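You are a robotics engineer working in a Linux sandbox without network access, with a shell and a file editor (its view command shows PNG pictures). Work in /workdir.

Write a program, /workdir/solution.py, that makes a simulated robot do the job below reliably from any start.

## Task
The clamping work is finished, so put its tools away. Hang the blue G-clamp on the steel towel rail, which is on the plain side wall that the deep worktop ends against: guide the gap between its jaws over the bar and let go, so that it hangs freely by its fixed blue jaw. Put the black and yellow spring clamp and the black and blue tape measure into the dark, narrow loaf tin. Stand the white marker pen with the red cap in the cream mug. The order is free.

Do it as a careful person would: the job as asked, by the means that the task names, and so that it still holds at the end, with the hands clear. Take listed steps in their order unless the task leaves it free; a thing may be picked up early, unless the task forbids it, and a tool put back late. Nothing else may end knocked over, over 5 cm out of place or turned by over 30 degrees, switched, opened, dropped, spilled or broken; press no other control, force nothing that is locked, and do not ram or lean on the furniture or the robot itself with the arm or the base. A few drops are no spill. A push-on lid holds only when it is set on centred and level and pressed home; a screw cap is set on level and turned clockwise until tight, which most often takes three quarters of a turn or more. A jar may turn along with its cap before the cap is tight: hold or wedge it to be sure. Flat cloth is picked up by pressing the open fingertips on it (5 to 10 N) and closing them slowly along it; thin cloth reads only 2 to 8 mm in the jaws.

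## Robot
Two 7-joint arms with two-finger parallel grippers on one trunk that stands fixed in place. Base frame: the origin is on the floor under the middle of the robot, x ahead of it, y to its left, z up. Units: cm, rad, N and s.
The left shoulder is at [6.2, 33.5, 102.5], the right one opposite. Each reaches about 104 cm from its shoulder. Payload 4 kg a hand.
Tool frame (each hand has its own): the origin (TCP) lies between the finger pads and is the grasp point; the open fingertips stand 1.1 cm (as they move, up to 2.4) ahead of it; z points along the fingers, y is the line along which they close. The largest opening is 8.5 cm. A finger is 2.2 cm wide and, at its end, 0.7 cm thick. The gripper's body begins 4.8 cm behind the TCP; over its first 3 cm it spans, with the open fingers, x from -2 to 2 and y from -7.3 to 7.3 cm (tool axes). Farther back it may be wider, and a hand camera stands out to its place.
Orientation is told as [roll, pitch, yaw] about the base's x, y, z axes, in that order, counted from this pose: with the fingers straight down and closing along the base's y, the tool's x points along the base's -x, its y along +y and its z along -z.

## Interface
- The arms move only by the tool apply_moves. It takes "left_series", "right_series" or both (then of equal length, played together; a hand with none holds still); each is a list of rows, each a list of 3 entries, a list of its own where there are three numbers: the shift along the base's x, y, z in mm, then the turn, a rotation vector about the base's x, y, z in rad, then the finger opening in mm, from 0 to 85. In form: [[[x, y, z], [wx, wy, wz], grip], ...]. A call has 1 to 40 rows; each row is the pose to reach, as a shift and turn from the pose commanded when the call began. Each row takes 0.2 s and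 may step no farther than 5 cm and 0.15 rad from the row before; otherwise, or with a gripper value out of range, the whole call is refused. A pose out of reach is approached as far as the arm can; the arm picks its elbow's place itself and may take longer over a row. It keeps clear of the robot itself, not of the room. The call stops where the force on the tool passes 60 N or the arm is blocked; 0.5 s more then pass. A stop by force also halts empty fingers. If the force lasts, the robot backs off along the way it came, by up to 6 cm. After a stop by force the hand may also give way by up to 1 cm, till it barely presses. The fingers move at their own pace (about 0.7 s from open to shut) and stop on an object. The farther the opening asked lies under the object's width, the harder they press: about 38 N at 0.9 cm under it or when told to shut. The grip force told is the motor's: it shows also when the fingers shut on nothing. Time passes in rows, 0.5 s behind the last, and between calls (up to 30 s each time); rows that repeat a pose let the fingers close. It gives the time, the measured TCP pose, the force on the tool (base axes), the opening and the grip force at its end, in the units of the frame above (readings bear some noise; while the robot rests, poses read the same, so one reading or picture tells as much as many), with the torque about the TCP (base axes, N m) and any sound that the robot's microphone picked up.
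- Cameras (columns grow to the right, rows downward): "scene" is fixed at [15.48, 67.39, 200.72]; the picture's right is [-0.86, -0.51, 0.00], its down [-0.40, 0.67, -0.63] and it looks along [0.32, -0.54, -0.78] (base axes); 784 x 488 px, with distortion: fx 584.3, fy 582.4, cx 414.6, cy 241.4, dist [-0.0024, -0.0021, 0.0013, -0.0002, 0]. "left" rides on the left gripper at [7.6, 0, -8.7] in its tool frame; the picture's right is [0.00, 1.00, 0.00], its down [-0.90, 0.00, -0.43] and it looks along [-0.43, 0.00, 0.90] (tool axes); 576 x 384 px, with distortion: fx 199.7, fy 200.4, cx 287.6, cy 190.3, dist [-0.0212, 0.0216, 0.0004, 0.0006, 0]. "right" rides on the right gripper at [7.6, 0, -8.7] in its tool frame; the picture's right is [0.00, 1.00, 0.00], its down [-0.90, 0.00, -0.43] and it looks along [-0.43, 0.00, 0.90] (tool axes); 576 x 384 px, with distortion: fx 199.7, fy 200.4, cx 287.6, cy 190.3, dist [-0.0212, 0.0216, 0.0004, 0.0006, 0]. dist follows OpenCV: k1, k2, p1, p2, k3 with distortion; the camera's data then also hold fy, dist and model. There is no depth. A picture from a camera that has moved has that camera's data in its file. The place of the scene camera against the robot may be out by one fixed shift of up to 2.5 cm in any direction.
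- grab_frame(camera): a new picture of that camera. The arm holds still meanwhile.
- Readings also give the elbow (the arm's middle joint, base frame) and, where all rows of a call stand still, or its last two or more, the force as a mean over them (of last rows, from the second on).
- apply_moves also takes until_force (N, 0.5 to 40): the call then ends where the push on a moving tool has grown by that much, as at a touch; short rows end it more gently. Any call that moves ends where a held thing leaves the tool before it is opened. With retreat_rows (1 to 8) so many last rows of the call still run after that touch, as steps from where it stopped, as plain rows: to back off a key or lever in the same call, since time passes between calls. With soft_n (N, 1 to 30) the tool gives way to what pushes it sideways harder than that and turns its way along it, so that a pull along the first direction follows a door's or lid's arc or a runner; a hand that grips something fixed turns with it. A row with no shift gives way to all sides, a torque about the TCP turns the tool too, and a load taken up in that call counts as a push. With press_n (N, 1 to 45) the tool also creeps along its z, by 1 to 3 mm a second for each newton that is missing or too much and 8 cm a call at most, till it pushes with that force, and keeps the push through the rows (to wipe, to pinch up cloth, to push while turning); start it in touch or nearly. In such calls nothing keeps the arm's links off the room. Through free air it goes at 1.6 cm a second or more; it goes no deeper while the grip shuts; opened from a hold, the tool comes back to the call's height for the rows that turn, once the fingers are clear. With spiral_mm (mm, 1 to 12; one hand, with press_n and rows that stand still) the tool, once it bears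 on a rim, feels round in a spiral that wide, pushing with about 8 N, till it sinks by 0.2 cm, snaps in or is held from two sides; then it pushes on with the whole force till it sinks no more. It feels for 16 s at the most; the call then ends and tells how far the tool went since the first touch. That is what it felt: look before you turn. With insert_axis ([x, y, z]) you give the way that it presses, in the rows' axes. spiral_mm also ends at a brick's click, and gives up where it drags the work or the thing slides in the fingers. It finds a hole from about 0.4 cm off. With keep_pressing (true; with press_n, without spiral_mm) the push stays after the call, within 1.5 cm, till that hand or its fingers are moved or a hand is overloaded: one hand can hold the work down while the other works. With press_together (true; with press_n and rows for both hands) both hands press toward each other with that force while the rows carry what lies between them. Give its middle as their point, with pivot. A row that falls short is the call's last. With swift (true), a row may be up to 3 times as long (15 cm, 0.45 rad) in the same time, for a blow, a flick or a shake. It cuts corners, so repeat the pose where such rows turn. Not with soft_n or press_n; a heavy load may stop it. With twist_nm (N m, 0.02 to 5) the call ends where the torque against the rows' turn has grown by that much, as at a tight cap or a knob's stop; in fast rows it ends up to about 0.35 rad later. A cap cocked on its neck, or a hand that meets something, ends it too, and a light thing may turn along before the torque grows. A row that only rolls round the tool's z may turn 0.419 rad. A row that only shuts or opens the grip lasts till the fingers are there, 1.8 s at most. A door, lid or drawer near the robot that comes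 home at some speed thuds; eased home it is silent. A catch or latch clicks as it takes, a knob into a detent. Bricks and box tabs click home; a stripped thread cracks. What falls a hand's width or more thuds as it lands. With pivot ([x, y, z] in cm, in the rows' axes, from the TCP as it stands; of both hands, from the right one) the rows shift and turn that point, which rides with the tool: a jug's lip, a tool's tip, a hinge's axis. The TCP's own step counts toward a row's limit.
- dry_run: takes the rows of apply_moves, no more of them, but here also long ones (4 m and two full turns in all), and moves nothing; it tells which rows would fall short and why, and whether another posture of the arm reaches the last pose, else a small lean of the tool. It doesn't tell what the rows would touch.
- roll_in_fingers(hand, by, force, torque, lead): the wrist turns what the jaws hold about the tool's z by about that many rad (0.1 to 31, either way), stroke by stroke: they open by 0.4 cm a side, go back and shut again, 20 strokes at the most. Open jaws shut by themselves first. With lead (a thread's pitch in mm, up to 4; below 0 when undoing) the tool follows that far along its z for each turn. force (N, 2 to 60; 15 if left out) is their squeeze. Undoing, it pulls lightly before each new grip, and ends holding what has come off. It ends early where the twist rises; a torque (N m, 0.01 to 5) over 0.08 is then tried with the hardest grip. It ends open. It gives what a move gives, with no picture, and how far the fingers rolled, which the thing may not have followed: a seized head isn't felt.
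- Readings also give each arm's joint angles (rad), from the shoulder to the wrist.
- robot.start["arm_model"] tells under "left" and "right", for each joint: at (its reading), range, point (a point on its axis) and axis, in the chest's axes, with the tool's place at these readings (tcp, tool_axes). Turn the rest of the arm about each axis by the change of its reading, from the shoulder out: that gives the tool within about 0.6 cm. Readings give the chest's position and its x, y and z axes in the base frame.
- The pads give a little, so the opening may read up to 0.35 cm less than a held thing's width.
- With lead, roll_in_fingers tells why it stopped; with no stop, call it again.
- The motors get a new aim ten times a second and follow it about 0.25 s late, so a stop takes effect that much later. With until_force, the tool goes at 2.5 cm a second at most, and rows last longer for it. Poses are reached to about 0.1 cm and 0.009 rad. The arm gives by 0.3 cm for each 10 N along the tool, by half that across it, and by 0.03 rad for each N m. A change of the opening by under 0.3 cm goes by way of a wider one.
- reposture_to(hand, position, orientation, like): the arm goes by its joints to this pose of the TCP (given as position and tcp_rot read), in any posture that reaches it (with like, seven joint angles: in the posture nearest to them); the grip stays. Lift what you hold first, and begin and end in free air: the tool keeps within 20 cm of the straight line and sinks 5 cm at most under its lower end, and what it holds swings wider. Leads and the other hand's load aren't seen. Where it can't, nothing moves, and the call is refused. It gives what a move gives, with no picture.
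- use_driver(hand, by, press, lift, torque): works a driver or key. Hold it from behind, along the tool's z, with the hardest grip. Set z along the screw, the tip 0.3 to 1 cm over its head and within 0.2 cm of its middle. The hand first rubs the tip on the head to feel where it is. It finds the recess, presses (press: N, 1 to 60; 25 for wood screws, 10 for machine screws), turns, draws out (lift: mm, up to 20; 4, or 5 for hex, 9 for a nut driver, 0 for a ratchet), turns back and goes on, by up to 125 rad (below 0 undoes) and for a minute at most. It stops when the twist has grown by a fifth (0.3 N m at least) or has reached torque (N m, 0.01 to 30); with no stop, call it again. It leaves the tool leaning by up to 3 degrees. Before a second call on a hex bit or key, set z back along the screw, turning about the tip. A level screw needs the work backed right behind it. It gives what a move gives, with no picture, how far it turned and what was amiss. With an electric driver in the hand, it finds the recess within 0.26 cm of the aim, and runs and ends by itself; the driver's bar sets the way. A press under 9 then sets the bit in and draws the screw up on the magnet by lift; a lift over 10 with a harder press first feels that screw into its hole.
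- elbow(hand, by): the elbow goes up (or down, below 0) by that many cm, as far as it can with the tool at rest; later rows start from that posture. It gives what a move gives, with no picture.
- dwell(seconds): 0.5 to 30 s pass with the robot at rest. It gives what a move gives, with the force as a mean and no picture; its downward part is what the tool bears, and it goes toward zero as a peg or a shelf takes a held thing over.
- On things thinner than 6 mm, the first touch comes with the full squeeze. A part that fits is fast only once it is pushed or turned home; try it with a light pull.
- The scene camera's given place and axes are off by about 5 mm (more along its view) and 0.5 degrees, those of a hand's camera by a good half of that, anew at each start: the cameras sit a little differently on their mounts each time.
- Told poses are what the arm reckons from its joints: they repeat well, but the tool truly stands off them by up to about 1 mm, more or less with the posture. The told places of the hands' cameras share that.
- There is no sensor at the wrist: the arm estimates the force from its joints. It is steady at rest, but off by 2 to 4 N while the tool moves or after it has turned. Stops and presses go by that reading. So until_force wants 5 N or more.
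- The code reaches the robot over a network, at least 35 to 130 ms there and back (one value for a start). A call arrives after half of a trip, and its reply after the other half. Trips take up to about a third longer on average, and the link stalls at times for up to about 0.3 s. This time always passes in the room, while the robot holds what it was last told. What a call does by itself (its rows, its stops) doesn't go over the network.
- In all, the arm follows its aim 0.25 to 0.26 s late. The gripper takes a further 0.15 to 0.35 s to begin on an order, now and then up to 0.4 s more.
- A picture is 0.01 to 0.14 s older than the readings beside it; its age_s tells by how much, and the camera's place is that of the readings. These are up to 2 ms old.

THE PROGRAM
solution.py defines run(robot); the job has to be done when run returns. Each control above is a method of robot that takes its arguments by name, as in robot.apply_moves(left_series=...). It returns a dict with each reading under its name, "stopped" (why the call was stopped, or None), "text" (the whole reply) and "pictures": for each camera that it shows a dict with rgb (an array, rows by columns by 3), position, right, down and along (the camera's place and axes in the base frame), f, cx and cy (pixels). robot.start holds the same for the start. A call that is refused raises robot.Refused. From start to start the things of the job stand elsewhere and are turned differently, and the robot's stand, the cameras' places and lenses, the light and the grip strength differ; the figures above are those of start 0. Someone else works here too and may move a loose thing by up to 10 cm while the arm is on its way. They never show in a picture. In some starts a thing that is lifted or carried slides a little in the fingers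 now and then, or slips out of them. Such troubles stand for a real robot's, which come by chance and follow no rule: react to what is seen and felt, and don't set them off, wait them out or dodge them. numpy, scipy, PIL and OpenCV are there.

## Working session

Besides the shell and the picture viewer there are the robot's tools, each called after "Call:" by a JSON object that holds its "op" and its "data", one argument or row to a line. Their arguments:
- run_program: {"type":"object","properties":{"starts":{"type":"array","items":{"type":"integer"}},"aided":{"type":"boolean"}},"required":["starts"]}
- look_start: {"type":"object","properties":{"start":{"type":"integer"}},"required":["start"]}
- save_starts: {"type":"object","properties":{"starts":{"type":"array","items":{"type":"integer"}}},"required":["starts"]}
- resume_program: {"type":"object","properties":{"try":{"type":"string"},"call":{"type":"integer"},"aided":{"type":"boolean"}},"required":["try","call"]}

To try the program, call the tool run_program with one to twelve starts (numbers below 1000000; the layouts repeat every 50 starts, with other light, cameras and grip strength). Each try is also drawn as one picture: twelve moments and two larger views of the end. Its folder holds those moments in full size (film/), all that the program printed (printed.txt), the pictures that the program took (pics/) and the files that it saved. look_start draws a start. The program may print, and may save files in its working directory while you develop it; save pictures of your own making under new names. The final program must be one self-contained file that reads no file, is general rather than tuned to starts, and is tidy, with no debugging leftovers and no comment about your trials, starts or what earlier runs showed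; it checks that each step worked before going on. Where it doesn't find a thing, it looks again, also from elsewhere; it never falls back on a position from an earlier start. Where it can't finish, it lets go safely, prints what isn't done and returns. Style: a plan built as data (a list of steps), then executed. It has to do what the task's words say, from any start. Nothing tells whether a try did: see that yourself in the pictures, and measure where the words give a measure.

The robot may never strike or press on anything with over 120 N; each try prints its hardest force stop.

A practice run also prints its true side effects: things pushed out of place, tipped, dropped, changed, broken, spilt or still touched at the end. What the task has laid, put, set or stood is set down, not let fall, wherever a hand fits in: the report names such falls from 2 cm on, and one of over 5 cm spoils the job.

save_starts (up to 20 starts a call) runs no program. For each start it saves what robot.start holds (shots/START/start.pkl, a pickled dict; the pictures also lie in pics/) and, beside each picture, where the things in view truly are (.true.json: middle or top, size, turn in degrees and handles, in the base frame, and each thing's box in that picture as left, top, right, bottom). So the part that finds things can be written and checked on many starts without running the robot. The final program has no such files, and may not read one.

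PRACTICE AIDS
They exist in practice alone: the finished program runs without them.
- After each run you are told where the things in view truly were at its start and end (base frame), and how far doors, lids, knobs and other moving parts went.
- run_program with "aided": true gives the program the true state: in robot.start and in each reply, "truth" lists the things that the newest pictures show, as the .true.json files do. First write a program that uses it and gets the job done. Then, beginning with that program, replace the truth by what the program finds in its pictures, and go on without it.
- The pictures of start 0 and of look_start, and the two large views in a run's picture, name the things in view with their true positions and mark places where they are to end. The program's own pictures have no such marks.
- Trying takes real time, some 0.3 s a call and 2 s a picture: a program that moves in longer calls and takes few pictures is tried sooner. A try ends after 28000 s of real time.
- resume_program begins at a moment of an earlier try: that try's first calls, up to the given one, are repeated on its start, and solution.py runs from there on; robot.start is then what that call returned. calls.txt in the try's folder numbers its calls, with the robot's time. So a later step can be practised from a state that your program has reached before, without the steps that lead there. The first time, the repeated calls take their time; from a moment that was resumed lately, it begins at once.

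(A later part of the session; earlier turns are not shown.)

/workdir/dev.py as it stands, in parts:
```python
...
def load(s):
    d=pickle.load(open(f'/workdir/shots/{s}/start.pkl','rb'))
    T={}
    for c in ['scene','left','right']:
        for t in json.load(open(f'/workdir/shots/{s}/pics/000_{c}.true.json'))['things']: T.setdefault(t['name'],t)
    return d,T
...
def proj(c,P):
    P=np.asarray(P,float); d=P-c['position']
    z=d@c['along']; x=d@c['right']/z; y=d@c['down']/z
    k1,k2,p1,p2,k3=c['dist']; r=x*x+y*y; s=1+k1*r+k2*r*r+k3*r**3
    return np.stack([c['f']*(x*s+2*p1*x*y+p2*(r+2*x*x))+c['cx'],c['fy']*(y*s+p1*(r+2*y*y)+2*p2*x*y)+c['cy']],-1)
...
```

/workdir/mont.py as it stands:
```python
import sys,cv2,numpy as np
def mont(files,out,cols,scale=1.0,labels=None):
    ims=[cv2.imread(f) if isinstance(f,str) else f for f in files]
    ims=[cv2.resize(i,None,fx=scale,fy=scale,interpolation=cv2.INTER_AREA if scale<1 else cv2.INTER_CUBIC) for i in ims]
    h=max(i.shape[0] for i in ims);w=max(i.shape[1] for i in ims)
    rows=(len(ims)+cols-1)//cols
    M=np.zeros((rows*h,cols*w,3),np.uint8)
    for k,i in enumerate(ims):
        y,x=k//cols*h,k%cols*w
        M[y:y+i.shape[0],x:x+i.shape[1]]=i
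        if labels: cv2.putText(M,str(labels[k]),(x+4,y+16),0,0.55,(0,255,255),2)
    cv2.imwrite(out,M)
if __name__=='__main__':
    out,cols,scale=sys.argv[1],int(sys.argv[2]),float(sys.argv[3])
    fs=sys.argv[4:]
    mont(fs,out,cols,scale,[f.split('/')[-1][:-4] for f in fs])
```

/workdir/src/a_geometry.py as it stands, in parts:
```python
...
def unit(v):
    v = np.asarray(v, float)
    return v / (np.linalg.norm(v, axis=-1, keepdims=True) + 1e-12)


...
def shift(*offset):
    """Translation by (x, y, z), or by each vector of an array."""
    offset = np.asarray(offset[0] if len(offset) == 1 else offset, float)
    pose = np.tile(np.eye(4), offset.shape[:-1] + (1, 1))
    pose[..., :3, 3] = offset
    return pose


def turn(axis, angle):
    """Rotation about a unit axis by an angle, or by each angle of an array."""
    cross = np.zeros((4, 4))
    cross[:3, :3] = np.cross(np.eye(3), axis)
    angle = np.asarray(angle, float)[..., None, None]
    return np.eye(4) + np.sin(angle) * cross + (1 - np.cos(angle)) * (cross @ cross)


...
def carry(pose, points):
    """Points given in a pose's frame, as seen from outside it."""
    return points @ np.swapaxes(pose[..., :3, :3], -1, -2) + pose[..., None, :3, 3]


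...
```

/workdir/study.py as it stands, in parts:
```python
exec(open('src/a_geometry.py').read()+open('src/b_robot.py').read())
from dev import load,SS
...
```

Call:
{"op": "resume_program", "data": {
  "try": "runs/005_start29",
  "call": 22,
  "aided": true
}}

```text
start 29: the program ran to its end; ended at 126 s after 47 calls; force stops 0; side effects: none; picture: runs/006_start29/film.png
truly, at the start (base frame, cm): spring clamp middle [52.7, 4.9, 91.2], turned -90.0 degrees; loaf tin middle [64.0, 15.0, 93.5], turned -90.0 degrees; tape measure middle [49.3, 19.0, 93.3], turned -90.0 degrees; marker pen middle [57.8, 41.5, 90.9], turned 177.0 degrees; mug top [63.3, 52.5, 90.7], turned -2.0 degrees; g clamp middle [54.7, -17.4, 91.3], turned 79.0 degrees; towel rail top [10.0, -62.5, 110.7], turned -90.0 degrees; support batten middle [75.5, -18.0, 92.2], turned -90.0 degrees
truly, at the end (base frame, cm): spring clamp middle [66.0, 13.9, 91.6], turned -89.0 degrees; loaf tin middle [64.0, 15.0, 93.5], turned -90.0 degrees; tape measure middle [49.3, 19.0, 93.3], turned -90.0 degrees; marker pen middle [57.8, 41.5, 90.9], turned 177.0 degrees; g clamp middle [54.8, -17.4, 91.3], turned 79.0 degrees; towel rail top [10.0, -62.5, 110.7], turned -90.0 degrees; flat bit middle [74.7, 4.7, 90.3], turned -50.0 degrees; 13 amp fuse middle [72.7, 28.8, 90.3], turned -10.0 degrees; scorched heating element middle [83.1, 18.5, 91.4], turned -120.0 degrees; case screw middle [86.6, -3.3, 90.8], turned -10.0 degrees; parts dish middle [88.5, -5.0, 91.8], turned -90.0 degrees; case screw middle [89.8, -4.3, 90.8], turned 20.0 degrees; support batten middle [75.5, -18.0, 92.2], turned -90.0 degrees; mug middle [65.1, 52.4, 94.7], turned -2.0 degrees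; black test lead middle [80.7, 50.2, 90.5]
truly, parts that move: top tool drawer slides from 0 (shut) to 420 (open) mm: 0 at the start, 0 to 0 on the way, 0 at the end; spare battery release button turns from 0 (shut) to 14 (open) degrees: -0 at the start, -0 to -0 on the way, -0 at the end; cleaning cupboard left door turns from 0 (shut) to 100 (open) degrees: 0 at the start, 0 to 0 on the way, 0 at the end
.01 [0.2, -0.2, 0.6] t 108.8
left move [50.6  3.9 92.4] err 0.09 None [0.723, 0.628, 0.255, 1.388, -0.168, 1.145, -2.018] [25.0, 17.01, 136.4] 5.95 [0.4, -0.4, 0.4] t 110.4
grip 5.95 25.7
left move [ 50.6   3.9 106.4] err 0.06 None [0.717, 0.545, 0.276, 1.072, -0.145, 1.539, -2.049] [22.9, 19.02, 138.38] 5.95 [-1.0, -1.0, -0.6] t 113.1
[-1.0, -1.3, -0.8] [0.22, -0.26, 0.16] 5.95
left move [ 62  13 105] err 0.06 None [0.445, 0.733, 0.284, 0.778, -0.194, 1.649, -1.819] [31.8, 21.3, 133.6] 5.95 [-0.3, -0.5, -0.4] t 116.2
left move [ 64  13 102] err 0.06 None [0.428, 0.791, 0.283, 0.763, -0.202, 1.606, -1.808] [33.5, 21.0, 132.0] 5.95 [0.5, 0.6, -0.8] t 117.8
left move [64 13 91] err 3.51 stopped in row 9 (left hand): the force on the tool changed by as much as was asked; the commanded pose now lies on the row's line, as far along as the tool got [0.443, 0.817, 0.276, 0.955, -0.208, 1.396, -1.787] [34.1, 20.3, 131.21] 5.95 [-1.3, -2.7, 2.4] t 121.8
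time_s: 121.8
left_position: [63.96, 12.96, 94.51]
left_tcp_rot: [-0.005, -0.004, -1.569]
left_ft_force: [-1.3, -2.7, 2.4]
left_ft_torque: [-0.01, -0.11, 0.04]
left_gripper_width: 5.95
left_gripper_force: 26.0
left_joint angles: [0.443, 0.817, 0.276, 0.955, -0.208, 1.396, -1.787]
left_elbow: [34.1, 20.3, 131.21]
right_position: [34.99, -29.96, 120.03]
right_tcp_rot: [-0.002, 0.0, -1.763]
right_ft_force: [1.0, 0.0, -1.5]
right_ft_torque: [0.15, 0.15, -0.2]
right_gripper_width: 5.04
right_gripper_force: 0.0
right_joint angles: [0.606, -0.056, 0.468, 1.414, 0.026, 1.778, 1.246]
right_elbow: [4.6, -34.69, 144.49]
left joints allow a turn about the tool's z of: [5.411, -1.396]
chest position: [0.02, 0.0, 102.48]
chest axes: [[1.0, 0.0, 0.0], [0.0, 1.0, 0.0], [0.0, 0.0, 1.0]]
stopped in row 9 (left hand): the force on the tool changed by as much as was asked; the commanded pose now lies on the row's line, as far along as the tool got
{'name': 'spring clamp', 'centre': [66.1, 13.9, 93.4], 'size': [15.2, 4.3, 2.3], 'yaw': -89.0, 'tilt': 1, 'foot_top_z': [92.1, 94.7], 'handles': [[63.9, 17.5, 93.3]]}
left move [64. 13. 95.] err 0.16 None [0.443, 0.813, 0.276, 0.949, -0.206, 1.405, -1.787] [33.99, 20.31, 131.2] 5.95 [-0.5, -2.4, -0.8] t 123.5
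left move [64. 13. 95.] err 0.05 None [0.447, 0.806, 0.278, 0.962, -0.204, 1.391, -1.789] [33.7, 20.31, 131.51] 6.53 [-0.5, -1.8, -0.6] t 124.8
left move [ 62.  13. 105.] err 0.10 None [0.45, 0.728, 0.288, 0.791, -0.192, 1.639, -1.819] [31.6, 21.3, 133.81] 6.53 [-1.0, -1.8, 0.2] t 126.0
```

```bash
cd /workdir; d=runs/006_start29; grep -A1 "^grip" $d/printed.txt | grep grip; grep -B3 -A3 "^grip" $d/printed.txt | grep '^\['; python3 -c "
from dev import *; from mont import mont
L=pickle.load(open('runs/006_start29/log.pkl','rb'))
P=[r['pictures'][c] for _,c,r in L]
for i,(t,c,r) in enumerate(L):
    s=[u for u in r['truth'] if u['name']=='spring clamp']
    print(i,t,c,[ (u['centre'],u['yaw'],u['tilt'],u['handles']) for u in s])
ims=[P[i]['rgb'][...,::-1] for i in (0,3,5,6,13,14)]
mont(ims,'view/a.png',3,.9)
"
```

```text
grip 1.6 25.7
grip 5.95 25.7
[0.3, 0.2, -0.9] [0.0, 0.13, 0.08] 1.6
[-1.0, -1.3, -0.8] [0.22, -0.26, 0.16] 5.95
0 g side left [([52.7, 4.9, 91.2], -90.0, 2, [[50.5, 8.5, 91.1]])]
1 own right [([52.7, 4.9, 91.2], -90.0, 2, [[50.5, 8.5, 91.1]])]
2  scene [([52.7, 4.9, 91.2], -90.0, 2, [[50.5, 8.5, 91.1]])]
3 g side left [([52.7, 4.9, 91.2], -90.0, 2, [[50.5, 8.5, 91.1]])]
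4 hover left [([52.7, 4.9, 91.2], -90.0, 2, [[50.5, 8.5, 91.1]])]
5 shut left [([52.6, 4.9, 91.3], -90.0, 2, [[50.4, 8.5, 91.2]])]
6 lifted left [([52.6, 4.9, 105.3], -90.0, 1, [[50.4, 8.6, 105.2]])]
7  scene [([52.6, 4.9, 105.3], -90.0, 1, [[50.4, 8.6, 105.2]])]
8 after left [([52.6, 4.9, 91.2], -89.0, 2, [[50.4, 8.5, 91.1]])]
9 hover left [([52.6, 4.9, 91.2], -89.0, 2, [[50.4, 8.5, 91.1]])]
10 shut left [([52.7, 4.9, 91.3], -89.0, 1, [[50.5, 8.5, 91.2]])]
11 lifted left [([52.7, 4.8, 105.3], -89.0, 1, [[50.5, 8.4, 105.2]])]
12  scene [([52.7, 4.8, 105.2], -89.0, 1, [[50.5, 8.4, 105.2]])]
13 over tin left [([64.1, 13.8, 103.8], -89.0, 1, [[61.9, 17.5, 103.8]])]
14 in tin left [([66.1, 13.9, 93.4], -89.0, 1, [[63.9, 17.5, 93.3]])]
15  scene [([66.1, 13.9, 93.4], -89.0, 1, [[63.9, 17.5, 93.3]])]
16 after left [([66.0, 13.9, 91.6], -89.0, 2, [[63.8, 17.6, 91.5]])]
```

View /workdir/view/a.png

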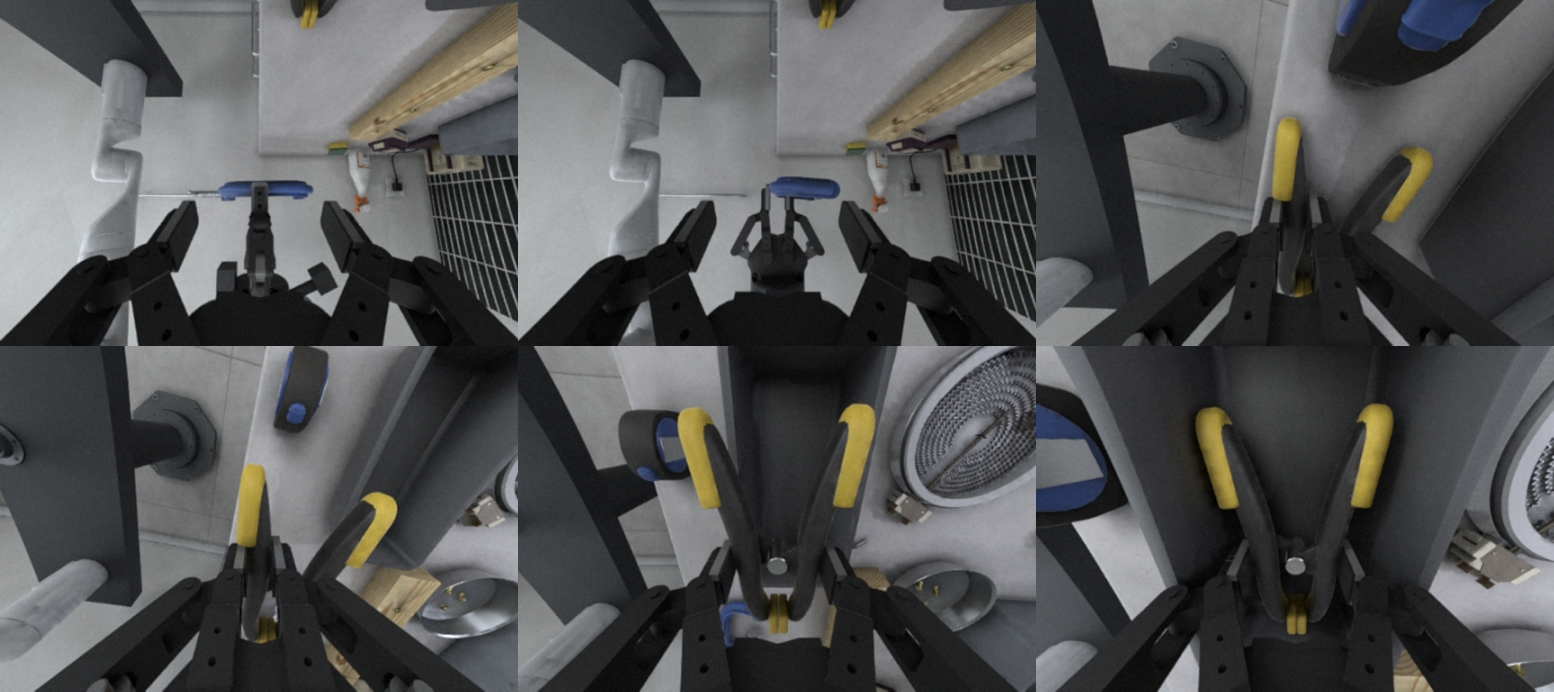

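```bash
cd /workdir; cat > src/c_shapes.py <<'E'


# ------------------------------------------------------ the things' shapes

@dataclass
class Part:
    """A convex piece of a thing; its colour is empty where it has no telling one."""
    colour: str
    corners: np.ndarray
    box: Box


def rod(colour, start, end, width, height=None):
    """A straight piece: round if no height is given, else a bar with blunt edges."""
    start, end = np.array(start, float), np.array(end, float)
    along = unit(end - start)
    across = unit(np.cross(Z, along)) if abs(along[2]) < 0.99 else Y
    pose = shift((start + end) / 2)
    pose[:3, :3] = np.stack([along, across, np.cross(along, across)], axis=1)
    half = np.array([np.linalg.norm(end - start), width, height or width]) / 2
    angles = np.linspace(0, 2 * np.pi, 16 if width > 4 else 8, endpoint=False) + np.pi / 8
    ring = np.stack([np.cos(angles), np.sin(angles)], axis=1)
    ring = ring / np.abs(ring).max(axis=1, keepdims=True) if height or width <= 4 else ring
    corners = np.vstack([np.c_[np.full(len(ring), side), ring] for side in (-1, 1)]) * half
    if height:
        return Part(colour, carry(pose, corners), Box(pose, half))
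    return Part(colour, carry(pose, corners), Box(pose, half * [1, 0.8, 0.8], 0.1 * half[1]))


def rods(colour, line, width, height):
    """Bars along a polyline in the plane z = 0, lapping a little so that bends stay closed."""
    line = np.c_[line, np.zeros(len(line))]
    return [rod(colour, a - 0.2 * unit(b - a), b + 0.2 * unit(b - a), width, height) for a, b in zip(line, line[1:])]


def block(colour, corners):
    corners = np.array(corners, float)
    low, high = corners.min(axis=0), corners.max(axis=0)
    return Part(colour, corners, Box(shift((low + high) / 2), (high - low) / 2))


@dataclass
class Shape:
    """A thing's parts, the colour to seek it by, and the attitudes it can rest in."""
    parts: list
    key: str
    rests: list
    symmetric: bool = False

    def __post_init__(self):
        self.corners = np.vstack([part.corners for part in self.parts])
        self.spans = np.cumsum([0] + [len(part.corners) for part in self.parts])
        self.middles = np.array([part.box.pose[:3, 3] for part in self.parts])
        self.colours = sorted({part.colour for part in self.parts} - {""})
        self.radius = np.linalg.norm(self.corners, axis=1).max()
        points = np.vstack([self.corners, self.middles])
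        spread = np.unique(np.round(points / 0.8), axis=0, return_index=True)[1]
        self.balls = np.c_[points[spread], np.zeros(len(spread))]

    def boxes(self, pose):
        return [Box(pose @ part.box.pose, part.box.half, part.box.rounding) for part in self.parts]


def g_clamp_shape():
    """x runs from the screw's handle to the fixed jaw, y from the jaws to the spine."""
    line = [(-3.6, -1.2), (-3.6, 1.1), (-2.85, 3.0), (-0.95, 3.75), (6.2, 3.75), (8.1, 3.0), (8.85, 1.1), (8.85, -2.0)]
    parts = rods("blue", line, 2.2, 1.5) + [
        rod("blue", (7.6, -2.3, 0), (8.7, -2.3, 0), 2.2), rod("blue", (-4.8, -2.3, 0), (-2.5, -2.3, 0), 2.4),
        rod("", (-9.7, -2.3, 0), (-4.8, -2.3, 0), 1.2), rod("", (-2.5, -2.3, 0), (1.9, -2.3, 0), 1.2),
        rod("", (1.9, -2.3, 0), (2.8, -2.3, 0), 2.2), rod("", (-9.1, -5.0, 0), (-9.1, 1.0, 0), 0.6)]
    return Shape(parts, "blue", [shift(0, 0, 1.3), shift(0, 0, 1.3) @ turn(X, np.pi)])


def spring_clamp_shape():
    """x runs from the handles to the jaws."""
    parts = [rod("yellow", (5.5, 0, 0), (7.55, 0, 0), 1.45, 2.0), rod("", (0.6, 0, -1.1), (0.6, 0, 1.1), 1.4)]
    for side in (-1, 1):
        parts += rods("dark", np.array([(-3.4, 3.0), (0, 2.2), (4.2, 2.0), (6.0, 1.2)]) * [1, side], 1.45, 1.9)
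        parts += [rod("yellow", (-7.7, 3.9 * side, 0), (-3.1, 3.6 * side, 0), 1.15, 2.1),
                  rod("dark", (-6.3, 3.35 * side, 0), (-3.4, 2.7 * side, 0), 0.7, 1.7)]
    return Shape(parts, "yellow", [shift(0, 0, 1.25)])


def tape_shape():
    """It stands on its flat side; y is the axis of its spool."""
    arc = np.linspace(0, np.pi, 9)
    outline = list(zip(3.3 * np.cos(arc) - 0.1, 3.2 * np.sin(arc) + 0.1)) + [(-3.4, -3.2), (3.3, -3.2)]
    parts = [block("dark", [(x, y, z) for x, z in outline for y in (-1.5, 1.5)]),
             rod("blue", (-0.2, -1.7, 0.1), (-0.2, -1.5, 0.1), 5.2), rod("blue", (-0.2, 1.5, 0.1), (-0.2, 1.7, 0.1), 5.2),
             rod("blue", (1.3, 0, 3.2), (2.6, 0, 2.4), 1.5, 0.6),
             rod("", (-2.1, -1.8, 0.1), (1.7, -1.8, 0.1), 0.1, 2.3), rod("", (-1.2, 1.9, 0.4), (0.8, 1.9, 0.4), 0.1, 4.4)]
    lying = [shift(0, 0, 1.7) @ turn(X, side * np.pi / 2) for side in (-1, 1)]
    return Shape(parts, "blue", [shift(0, 0, 3.3)] + lying)


def marker_shape():
    """x runs from the foot to the cap."""
    parts = [rod("red", (1.9, 0, 0), (6.7, 0, 0), 1.8), rod("red", (-6.75, 0, 0), (-6.1, 0, 0), 1.6)]
    parts += [rod("white", (x, 0, 0), (x + 2.6, 0, 0), 1.7) for x in (-6.1, -3.5, -0.9)]
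    return Shape(parts, "red", [shift(0, 0, 0.9)])


def tin_shape():
    """x runs along the tin; the origin is on the worktop."""
    levels = [(10.7, 4.8, 0), (11.6, 5.7, 0), (12.35, 6.4, 6.9)]
    corners = [(sx * (x - a), sy * (y - b), z) for x, y, z in levels[::2]
               for sx in (-1, 1) for sy in (-1, 1) for a, b in ((0, 1.4), (0.4, 0.4), (1.4, 0))]
    return Shape([block("dark", corners)], "dark", [np.eye(4)], symmetric=True)


def mug_shape():
    """x points to the handle; the origin is on the worktop."""
    handle = [(3.8, 0, 8.0), (6.3, 0, 7.9), (7.2, 0, 6.2), (6.3, 0, 3.6), (3.8, 0, 2.4)]
    parts = [rod("cream", (0, 0, 0.2), (0, 0, 9.5), 7.8)]
    return Shape(parts + [rod("cream", a, b, 1.4, 0.9) for a, b in zip(handle, handle[1:])], "cream", [np.eye(4)])


G_CLAMP, SPRING_CLAMP, TAPE, MARKER, TIN, MUG = (
    "G-clamp", "spring clamp", "tape measure", "marker pen", "loaf tin", "mug")
SHAPES = {G_CLAMP: g_clamp_shape(), SPRING_CLAMP: spring_clamp_shape(), TAPE: tape_shape(),
          MARKER: marker_shape(), TIN: tin_shape(), MUG: mug_shape()}
E
cat >> dev.py <<'E'
TN={'G-clamp':'g clamp','spring clamp':'spring clamp','tape measure':'tape measure','marker pen':'marker pen','loaf tin':'loaf tin','mug':'mug'}
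def true_pose(name,T):
    t=T.get(TN.get(name,name))
    if t is None: return None
    a=np.radians(t['yaw']); c=np.array(t.get('centre',t.get('top')),float)
    P=np.eye(4); P[:2,:2]=[[np.cos(a),-np.sin(a)],[np.sin(a),np.cos(a)]]
    if name=='spring clamp': c+=P[:3,1]*-2.15; c[2]+=.05
    if name=='mug':
        if 'centre' in t: c+=P[:3,0]*-1.85
        c[2]=90
    if name=='loaf tin': c[2]=90
    if name=='towel rail': c[2]=110; P[:2,:2]=P[:2,:2]@[[0,-1],[1,0]]
    P[:3,3]=c; return P
E
cat > stats.py <<'E'
exec(''.join(open(f'src/{f}.py').read() for f in ('a_geometry','b_robot','c_shapes')))
from dev import *
from mont import mont
def draw(c,name,P,shape):
    L=np.zeros(shape,np.uint8); S=SHAPES[name]
    uv=proj(c,carry(P,S.corners)); dep=np.linalg.norm(carry(P,S.middles)-c['position'],axis=1)
    for i in np.argsort(-dep):
        h=cv2.convexHull((uv[S.spans[i]:S.spans[i+1]]*16).astype(np.int32)); col=S.parts[i].colour
        cv2.fillConvexPoly(L,h,1+S.colours.index(col) if col else 9,shift=4)
    return L
L=pickle.load(open('runs/003_start29/log.pkl','rb')); d,T=load(29)
P=[r['pictures'][c] for _,c,r in L]
ims=[]
for i,n in [(2,G_CLAMP),(3,G_CLAMP),(6,SPRING_CLAMP),(8,SPRING_CLAMP),(9,TAPE),(6,TAPE),(13,MARKER),(7,MUG),(15,MUG),(10,TIN),(5,TIN),(7,TIN)]:
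    c=dict(P[i]); k=3; c.update(f=c['f']*k,fy=c['fy']*k,cx=c['cx']*k+1,cy=c['cy']*k+1); im=cv2.resize(c['rgb'][...,::-1],None,fx=k,fy=k,interpolation=cv2.INTER_CUBIC)
    Lb=draw(c,n,true_pose(n,T),im.shape[:2]); e=(cv2.dilate(Lb,np.ones((2,2)))!=Lb); im[e]=(0,255,0)
    x,y,w,h=cv2.boundingRect(Lb); s=max(w,int(h*1.4))+30; cx,cy=x+w//2,y+h//2
    M=np.array([[380/s,0,190-cx*380/s],[0,380/s,135-cy*380/s]]); ims.append(cv2.warpAffine(im,M,(380,270),flags=cv2.INTER_AREA))
mont(ims,'view/a.png',4)
E
python3 stats.py
```

```text
(no output)
```

View /workdir/view/a.png

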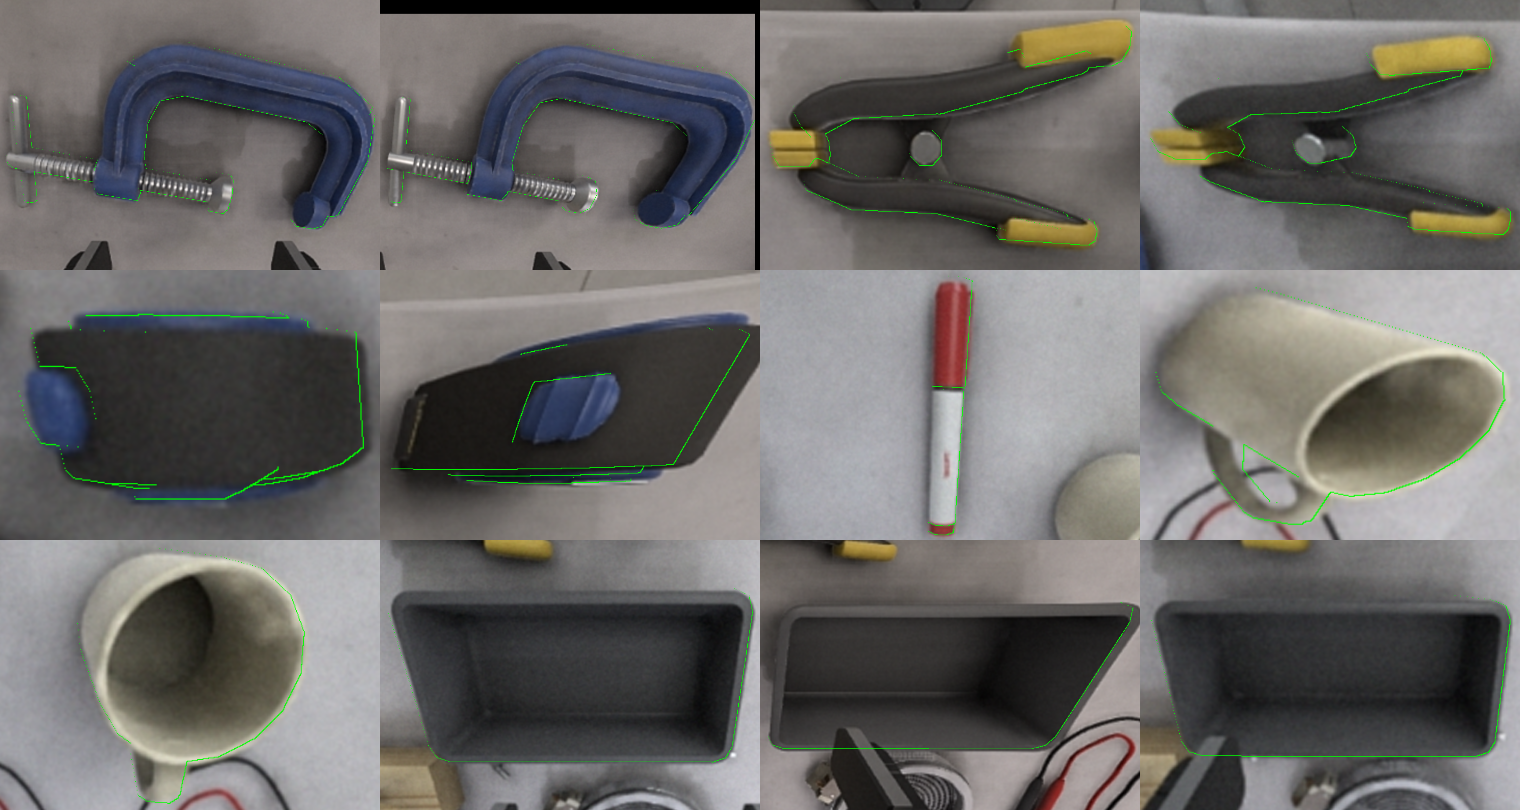

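```bash
cd /workdir; cat > stats2.py <<'E'
src=open('stats.py').read(); exec(src[:src.index("L=pickle")])
np.set_printoptions(precision=2,suppress=True,linewidth=200)
def feats(rgb):
    g=np.log(cv2.GaussianBlur(rgb.astype(np.float32),(0,0),0.6)+6)
    lum=g.mean(2); br=lum>np.percentile(lum,50)
    g=g-np.median(g[br]-lum[br][:,None],axis=0); 
    return np.dstack([g[...,0]-g[...,1],g[...,1]-g[...,2],lum])
rows={}
for s in SS:
    d,T=load(s); c=d['pictures']['scene']; F=feats(c['rgb'])
    # crude shift from the g clamp's blue and the marker's red
    best=None
    Ls={n:draw(c,n,true_pose(n,T),F.shape[:2]) for n in SHAPES if true_pose(n,T) is not None}
    m=(Ls[G_CLAMP]==1).astype(np.float32); b=np.clip(-F[...,1],0,.4); m2=(Ls[MARKER]==1).astype(np.float32); r=np.clip(F[...,0],0,.6)
    sc=[( (np.roll(m,(dy,dx),(0,1))*b).sum()+(np.roll(m2,(dy,dx),(0,1))*r).sum(),dx,dy) for dx in range(-16,17,2) for dy in range(-16,17,2)]
    _,dx,dy=max(sc); print(s,(dx,dy),end=' ')
    for n,Lb in Ls.items():
        Lb=np.roll(Lb,(dy,dx),(0,1)); ring=(cv2.dilate(Lb,np.ones((61,61)))>0)&(cv2.dilate(Lb,np.ones((25,25)))==0); ref=np.percentile(F[...,2][ring],70)
        for k,col in enumerate(SHAPES[n].colours):
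            m=cv2.erode((Lb==k+1).astype(np.uint8),np.ones((3,3)))>0
            if m.sum()>8: rows.setdefault((n,col),[]).append(np.percentile(F[m]-[0,0,ref],[20,50,80],axis=0))
        near=(cv2.dilate(Lb,np.ones((11,11)))>0)&(cv2.dilate(Lb,np.ones((5,5)))==0)
        rows.setdefault((n,'near'),[]).append(np.percentile(F[near]-[0,0,ref],[20,50,80],axis=0))
    t=true_pose(TIN,T); u=proj(c,carry(t,np.array([[33,11.5,4.4],[25,11.5,4.4]]))).astype(int)+[dx,dy]
    if (u[:,1]<480).all(): rows.setdefault(('batten',''),[]).append(np.percentile(F[u[0,1]-4:u[0,1]+5,u[0,0]-8:u[0,0]+9].reshape(-1,3)-[0,0,ref],[20,50,80],axis=0))
print()
for k,v in rows.items():
    v=np.array(v); print(k,len(v))
    print('    ',*[f'{nm}: p20 {np.percentile(v[:,0,j],[5,50])} med {np.percentile(v[:,1,j],[3,50,97])} p80 {np.percentile(v[:,2,j],[50,95])}' for j,nm in enumerate(['rg','gb','L'])])
E
python3 stats2.py
```

```text
0 (-8, 0) 1 (-2, -6) 2 (0, 2) 3 (-2, 0) 4 (-2, 10) 5 (4, -8) 6 (4, 4) 7 (6, 0) 8 (0, -2) 9 (4, 2) 10 (0, -4) 11 (2, -10) 12 (-2, 0) 13 (6, 0) 14 (4, -6) 15 (-2, -6) 16 (-4, 2) 17 (-2, -2) 18 (2, 8) 19 (8, 2) 20 (2, 2) 21 (0, 2) 22 (-2, 6) 23 (-4, 4) 24 (-4, -6) 25 (-6, -14) 26 (2, -4) 27 (4, -6) 28 (-4, -2) 29 (-2, -10) 30 (14, -8) 31 (-6, -6) 32 (-4, 4) 33 (8, -4) 34 (2, 4) 35 (-6, -6) 36 (0, 2) 37 (-4, -4) 38 (-4, 4) 39 (4, 0) 
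('G-clamp', 'blue') 40
     rg: p20 [-0.21 -0.19] med [-0.17 -0.15 -0.14] p80 [-0.12 -0.08] gb: p20 [-0.41 -0.4 ] med [-0.36 -0.35 -0.33] p80 [-0.29 -0.22] L: p20 [-0.9  -0.83] med [-0.73 -0.67 -0.56] p80 [-0.52 -0.45]
('G-clamp', 'near') 40
     rg: p20 [-0.  0.] med [0.01 0.01 0.02] p80 [0.02 0.02] gb: p20 [-0.03 -0.03] med [-0.02 -0.02 -0.01] p80 [-0.01  0.  ] L: p20 [-0.51 -0.35] med [-0.26 -0.17 -0.01] p80 [-0.05  0.03]
('spring clamp', 'dark') 40
     rg: p20 [-0.02  0.01] med [0.01 0.02 0.03] p80 [0.04 0.06] gb: p20 [-0.03 -0.  ] med [-0.01  0.01  0.03] p80 [0.04 0.06] L: p20 [-1.44 -1.28] med [-1.24 -1.03 -0.81] p80 [-0.8  -0.59]
('spring clamp', 'yellow') 40
     rg: p20 [-0.01  0.11] med [0.01 0.13 0.14] p80 [0.15 0.16] gb: p20 [-0.05  0.43] med [-0.02  0.58  0.7 ] p80 [0.73 0.8 ] L: p20 [-1.06 -0.7 ] med [-0.81 -0.4  -0.06] p80 [-0.19  0.07]
('spring clamp', 'near') 40
     rg: p20 [-0.01  0.  ] med [0.   0.01 0.02] p80 [0.02 0.03] gb: p20 [-0.04 -0.02] med [-0.01 -0.01  0.01] p80 [0.   0.02] L: p20 [-1.13 -0.7 ] med [-0.46 -0.22  0.04] p80 [0.02 0.17]
('tape measure', 'blue') 40
     rg: p20 [-0.22 -0.19] med [-0.19 -0.14 -0.06] p80 [-0.08 -0.01] gb: p20 [-0.44 -0.39] med [-0.39 -0.32 -0.16] p80 [-0.22 -0.07] L: p20 [-1.28 -0.9 ] med [-1.03 -0.71 -0.26] p80 [-0.57 -0.24]
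('tape measure', 'dark') 40
     rg: p20 [-0.01  0.  ] med [0.01 0.02 0.03] p80 [0.03 0.05] gb: p20 [-0.05 -0.01] med [0.   0.01 0.04] p80 [0.03 0.06] L: p20 [-1.63 -1.41] med [-1.31 -0.98 -0.78] p80 [-0.86 -0.58]
('tape measure', 'near') 40
     rg: p20 [-0.02 -0.  ] med [0.   0.01 0.01] p80 [0.01 0.02] gb: p20 [-0.04 -0.02] med [-0.02 -0.01  0.01] p80 [-0.    0.02] L: p20 [-1.27 -0.59] med [-0.45 -0.18  0.17] p80 [0.02 0.3 ]
('marker pen', 'red') 40
     rg: p20 [0.16 0.51] med [0.36 0.71 0.85] p80 [0.83 0.96] gb: p20 [-0.02 -0.01] med [-0.01  0.    0.04] p80 [0.02 0.05] L: p20 [-1.13 -0.94] med [-0.96 -0.77 -0.58] p80 [-0.58 -0.26]
('marker pen', 'white') 40
     rg: p20 [-0.01 -0.01] med [-0.    0.    0.01] p80 [0.02 0.03] gb: p20 [-0.02 -0.01] med [-0.01 -0.    0.02] p80 [0.   0.03] L: p20 [-0.59 -0.15] med [-0.34  0.03  0.1 ] p80 [0.11 0.16]
('marker pen', 'near') 40
     rg: p20 [0.   0.01] med [0.01 0.01 0.02] p80 [0.02 0.03] gb: p20 [-0.03 -0.02] med [-0.02 -0.01  0.  ] p80 [-0.01  0.02] L: p20 [-0.48 -0.25] med [-0.19 -0.12 -0.05] p80 [-0.05  0.  ]
('loaf tin', 'dark') 40
     rg: p20 [-0.04 -0.02] med [-0.02 -0.01 -0.  ] p80 [0.01 0.02] gb: p20 [-0.05 -0.04] med [-0.03 -0.03 -0.01] p80 [-0.01 -0.  ] L: p20 [-1.44 -1.34] med [-1.15 -1.07 -0.89] p80 [-0.89 -0.7 ]
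('loaf tin', 'near') 40
     rg: p20 [-0.    0.01] med [0.01 0.01 0.02] p80 [0.02 0.03] gb: p20 [-0.04 -0.03] med [-0.02 -0.02 -0.  ] p80 [-0.    0.01] L: p20 [-0.88 -0.63] med [-0.55 -0.33 -0.2 ] p80 [-0.05  0.05]
('mug', 'cream') 36
     rg: p20 [0.03 0.04] med [0.04 0.05 0.05] p80 [0.06 0.07] gb: p20 [0.09 0.1 ] med [0.12 0.14 0.16] p80 [0.19 0.22] L: p20 [-1.16 -0.93] med [-0.62 -0.49 -0.3 ] p80 [-0.26 -0.09]
('mug', 'near') 36
     rg: p20 [0.   0.01] med [0.01 0.01 0.02] p80 [0.02 0.02] gb: p20 [-0.02 -0.02] med [-0.02 -0.01  0.  ] p80 [-0.    0.02] L: p20 [-0.49 -0.34] med [-0.22 -0.1  -0.03] p80 [-0.03  0.01]
('batten', '') 35
     rg: p20 [0.1  0.11] med [0.11 0.13 0.14] p80 [0.15 0.18] gb: p20 [0.24 0.25] med [0.27 0.28 0.3 ] p80 [0.32 0.34] L: p20 [-0.88 -0.76] med [-0.74 -0.59 -0.34] p80 [-0.49 -0.32]
```

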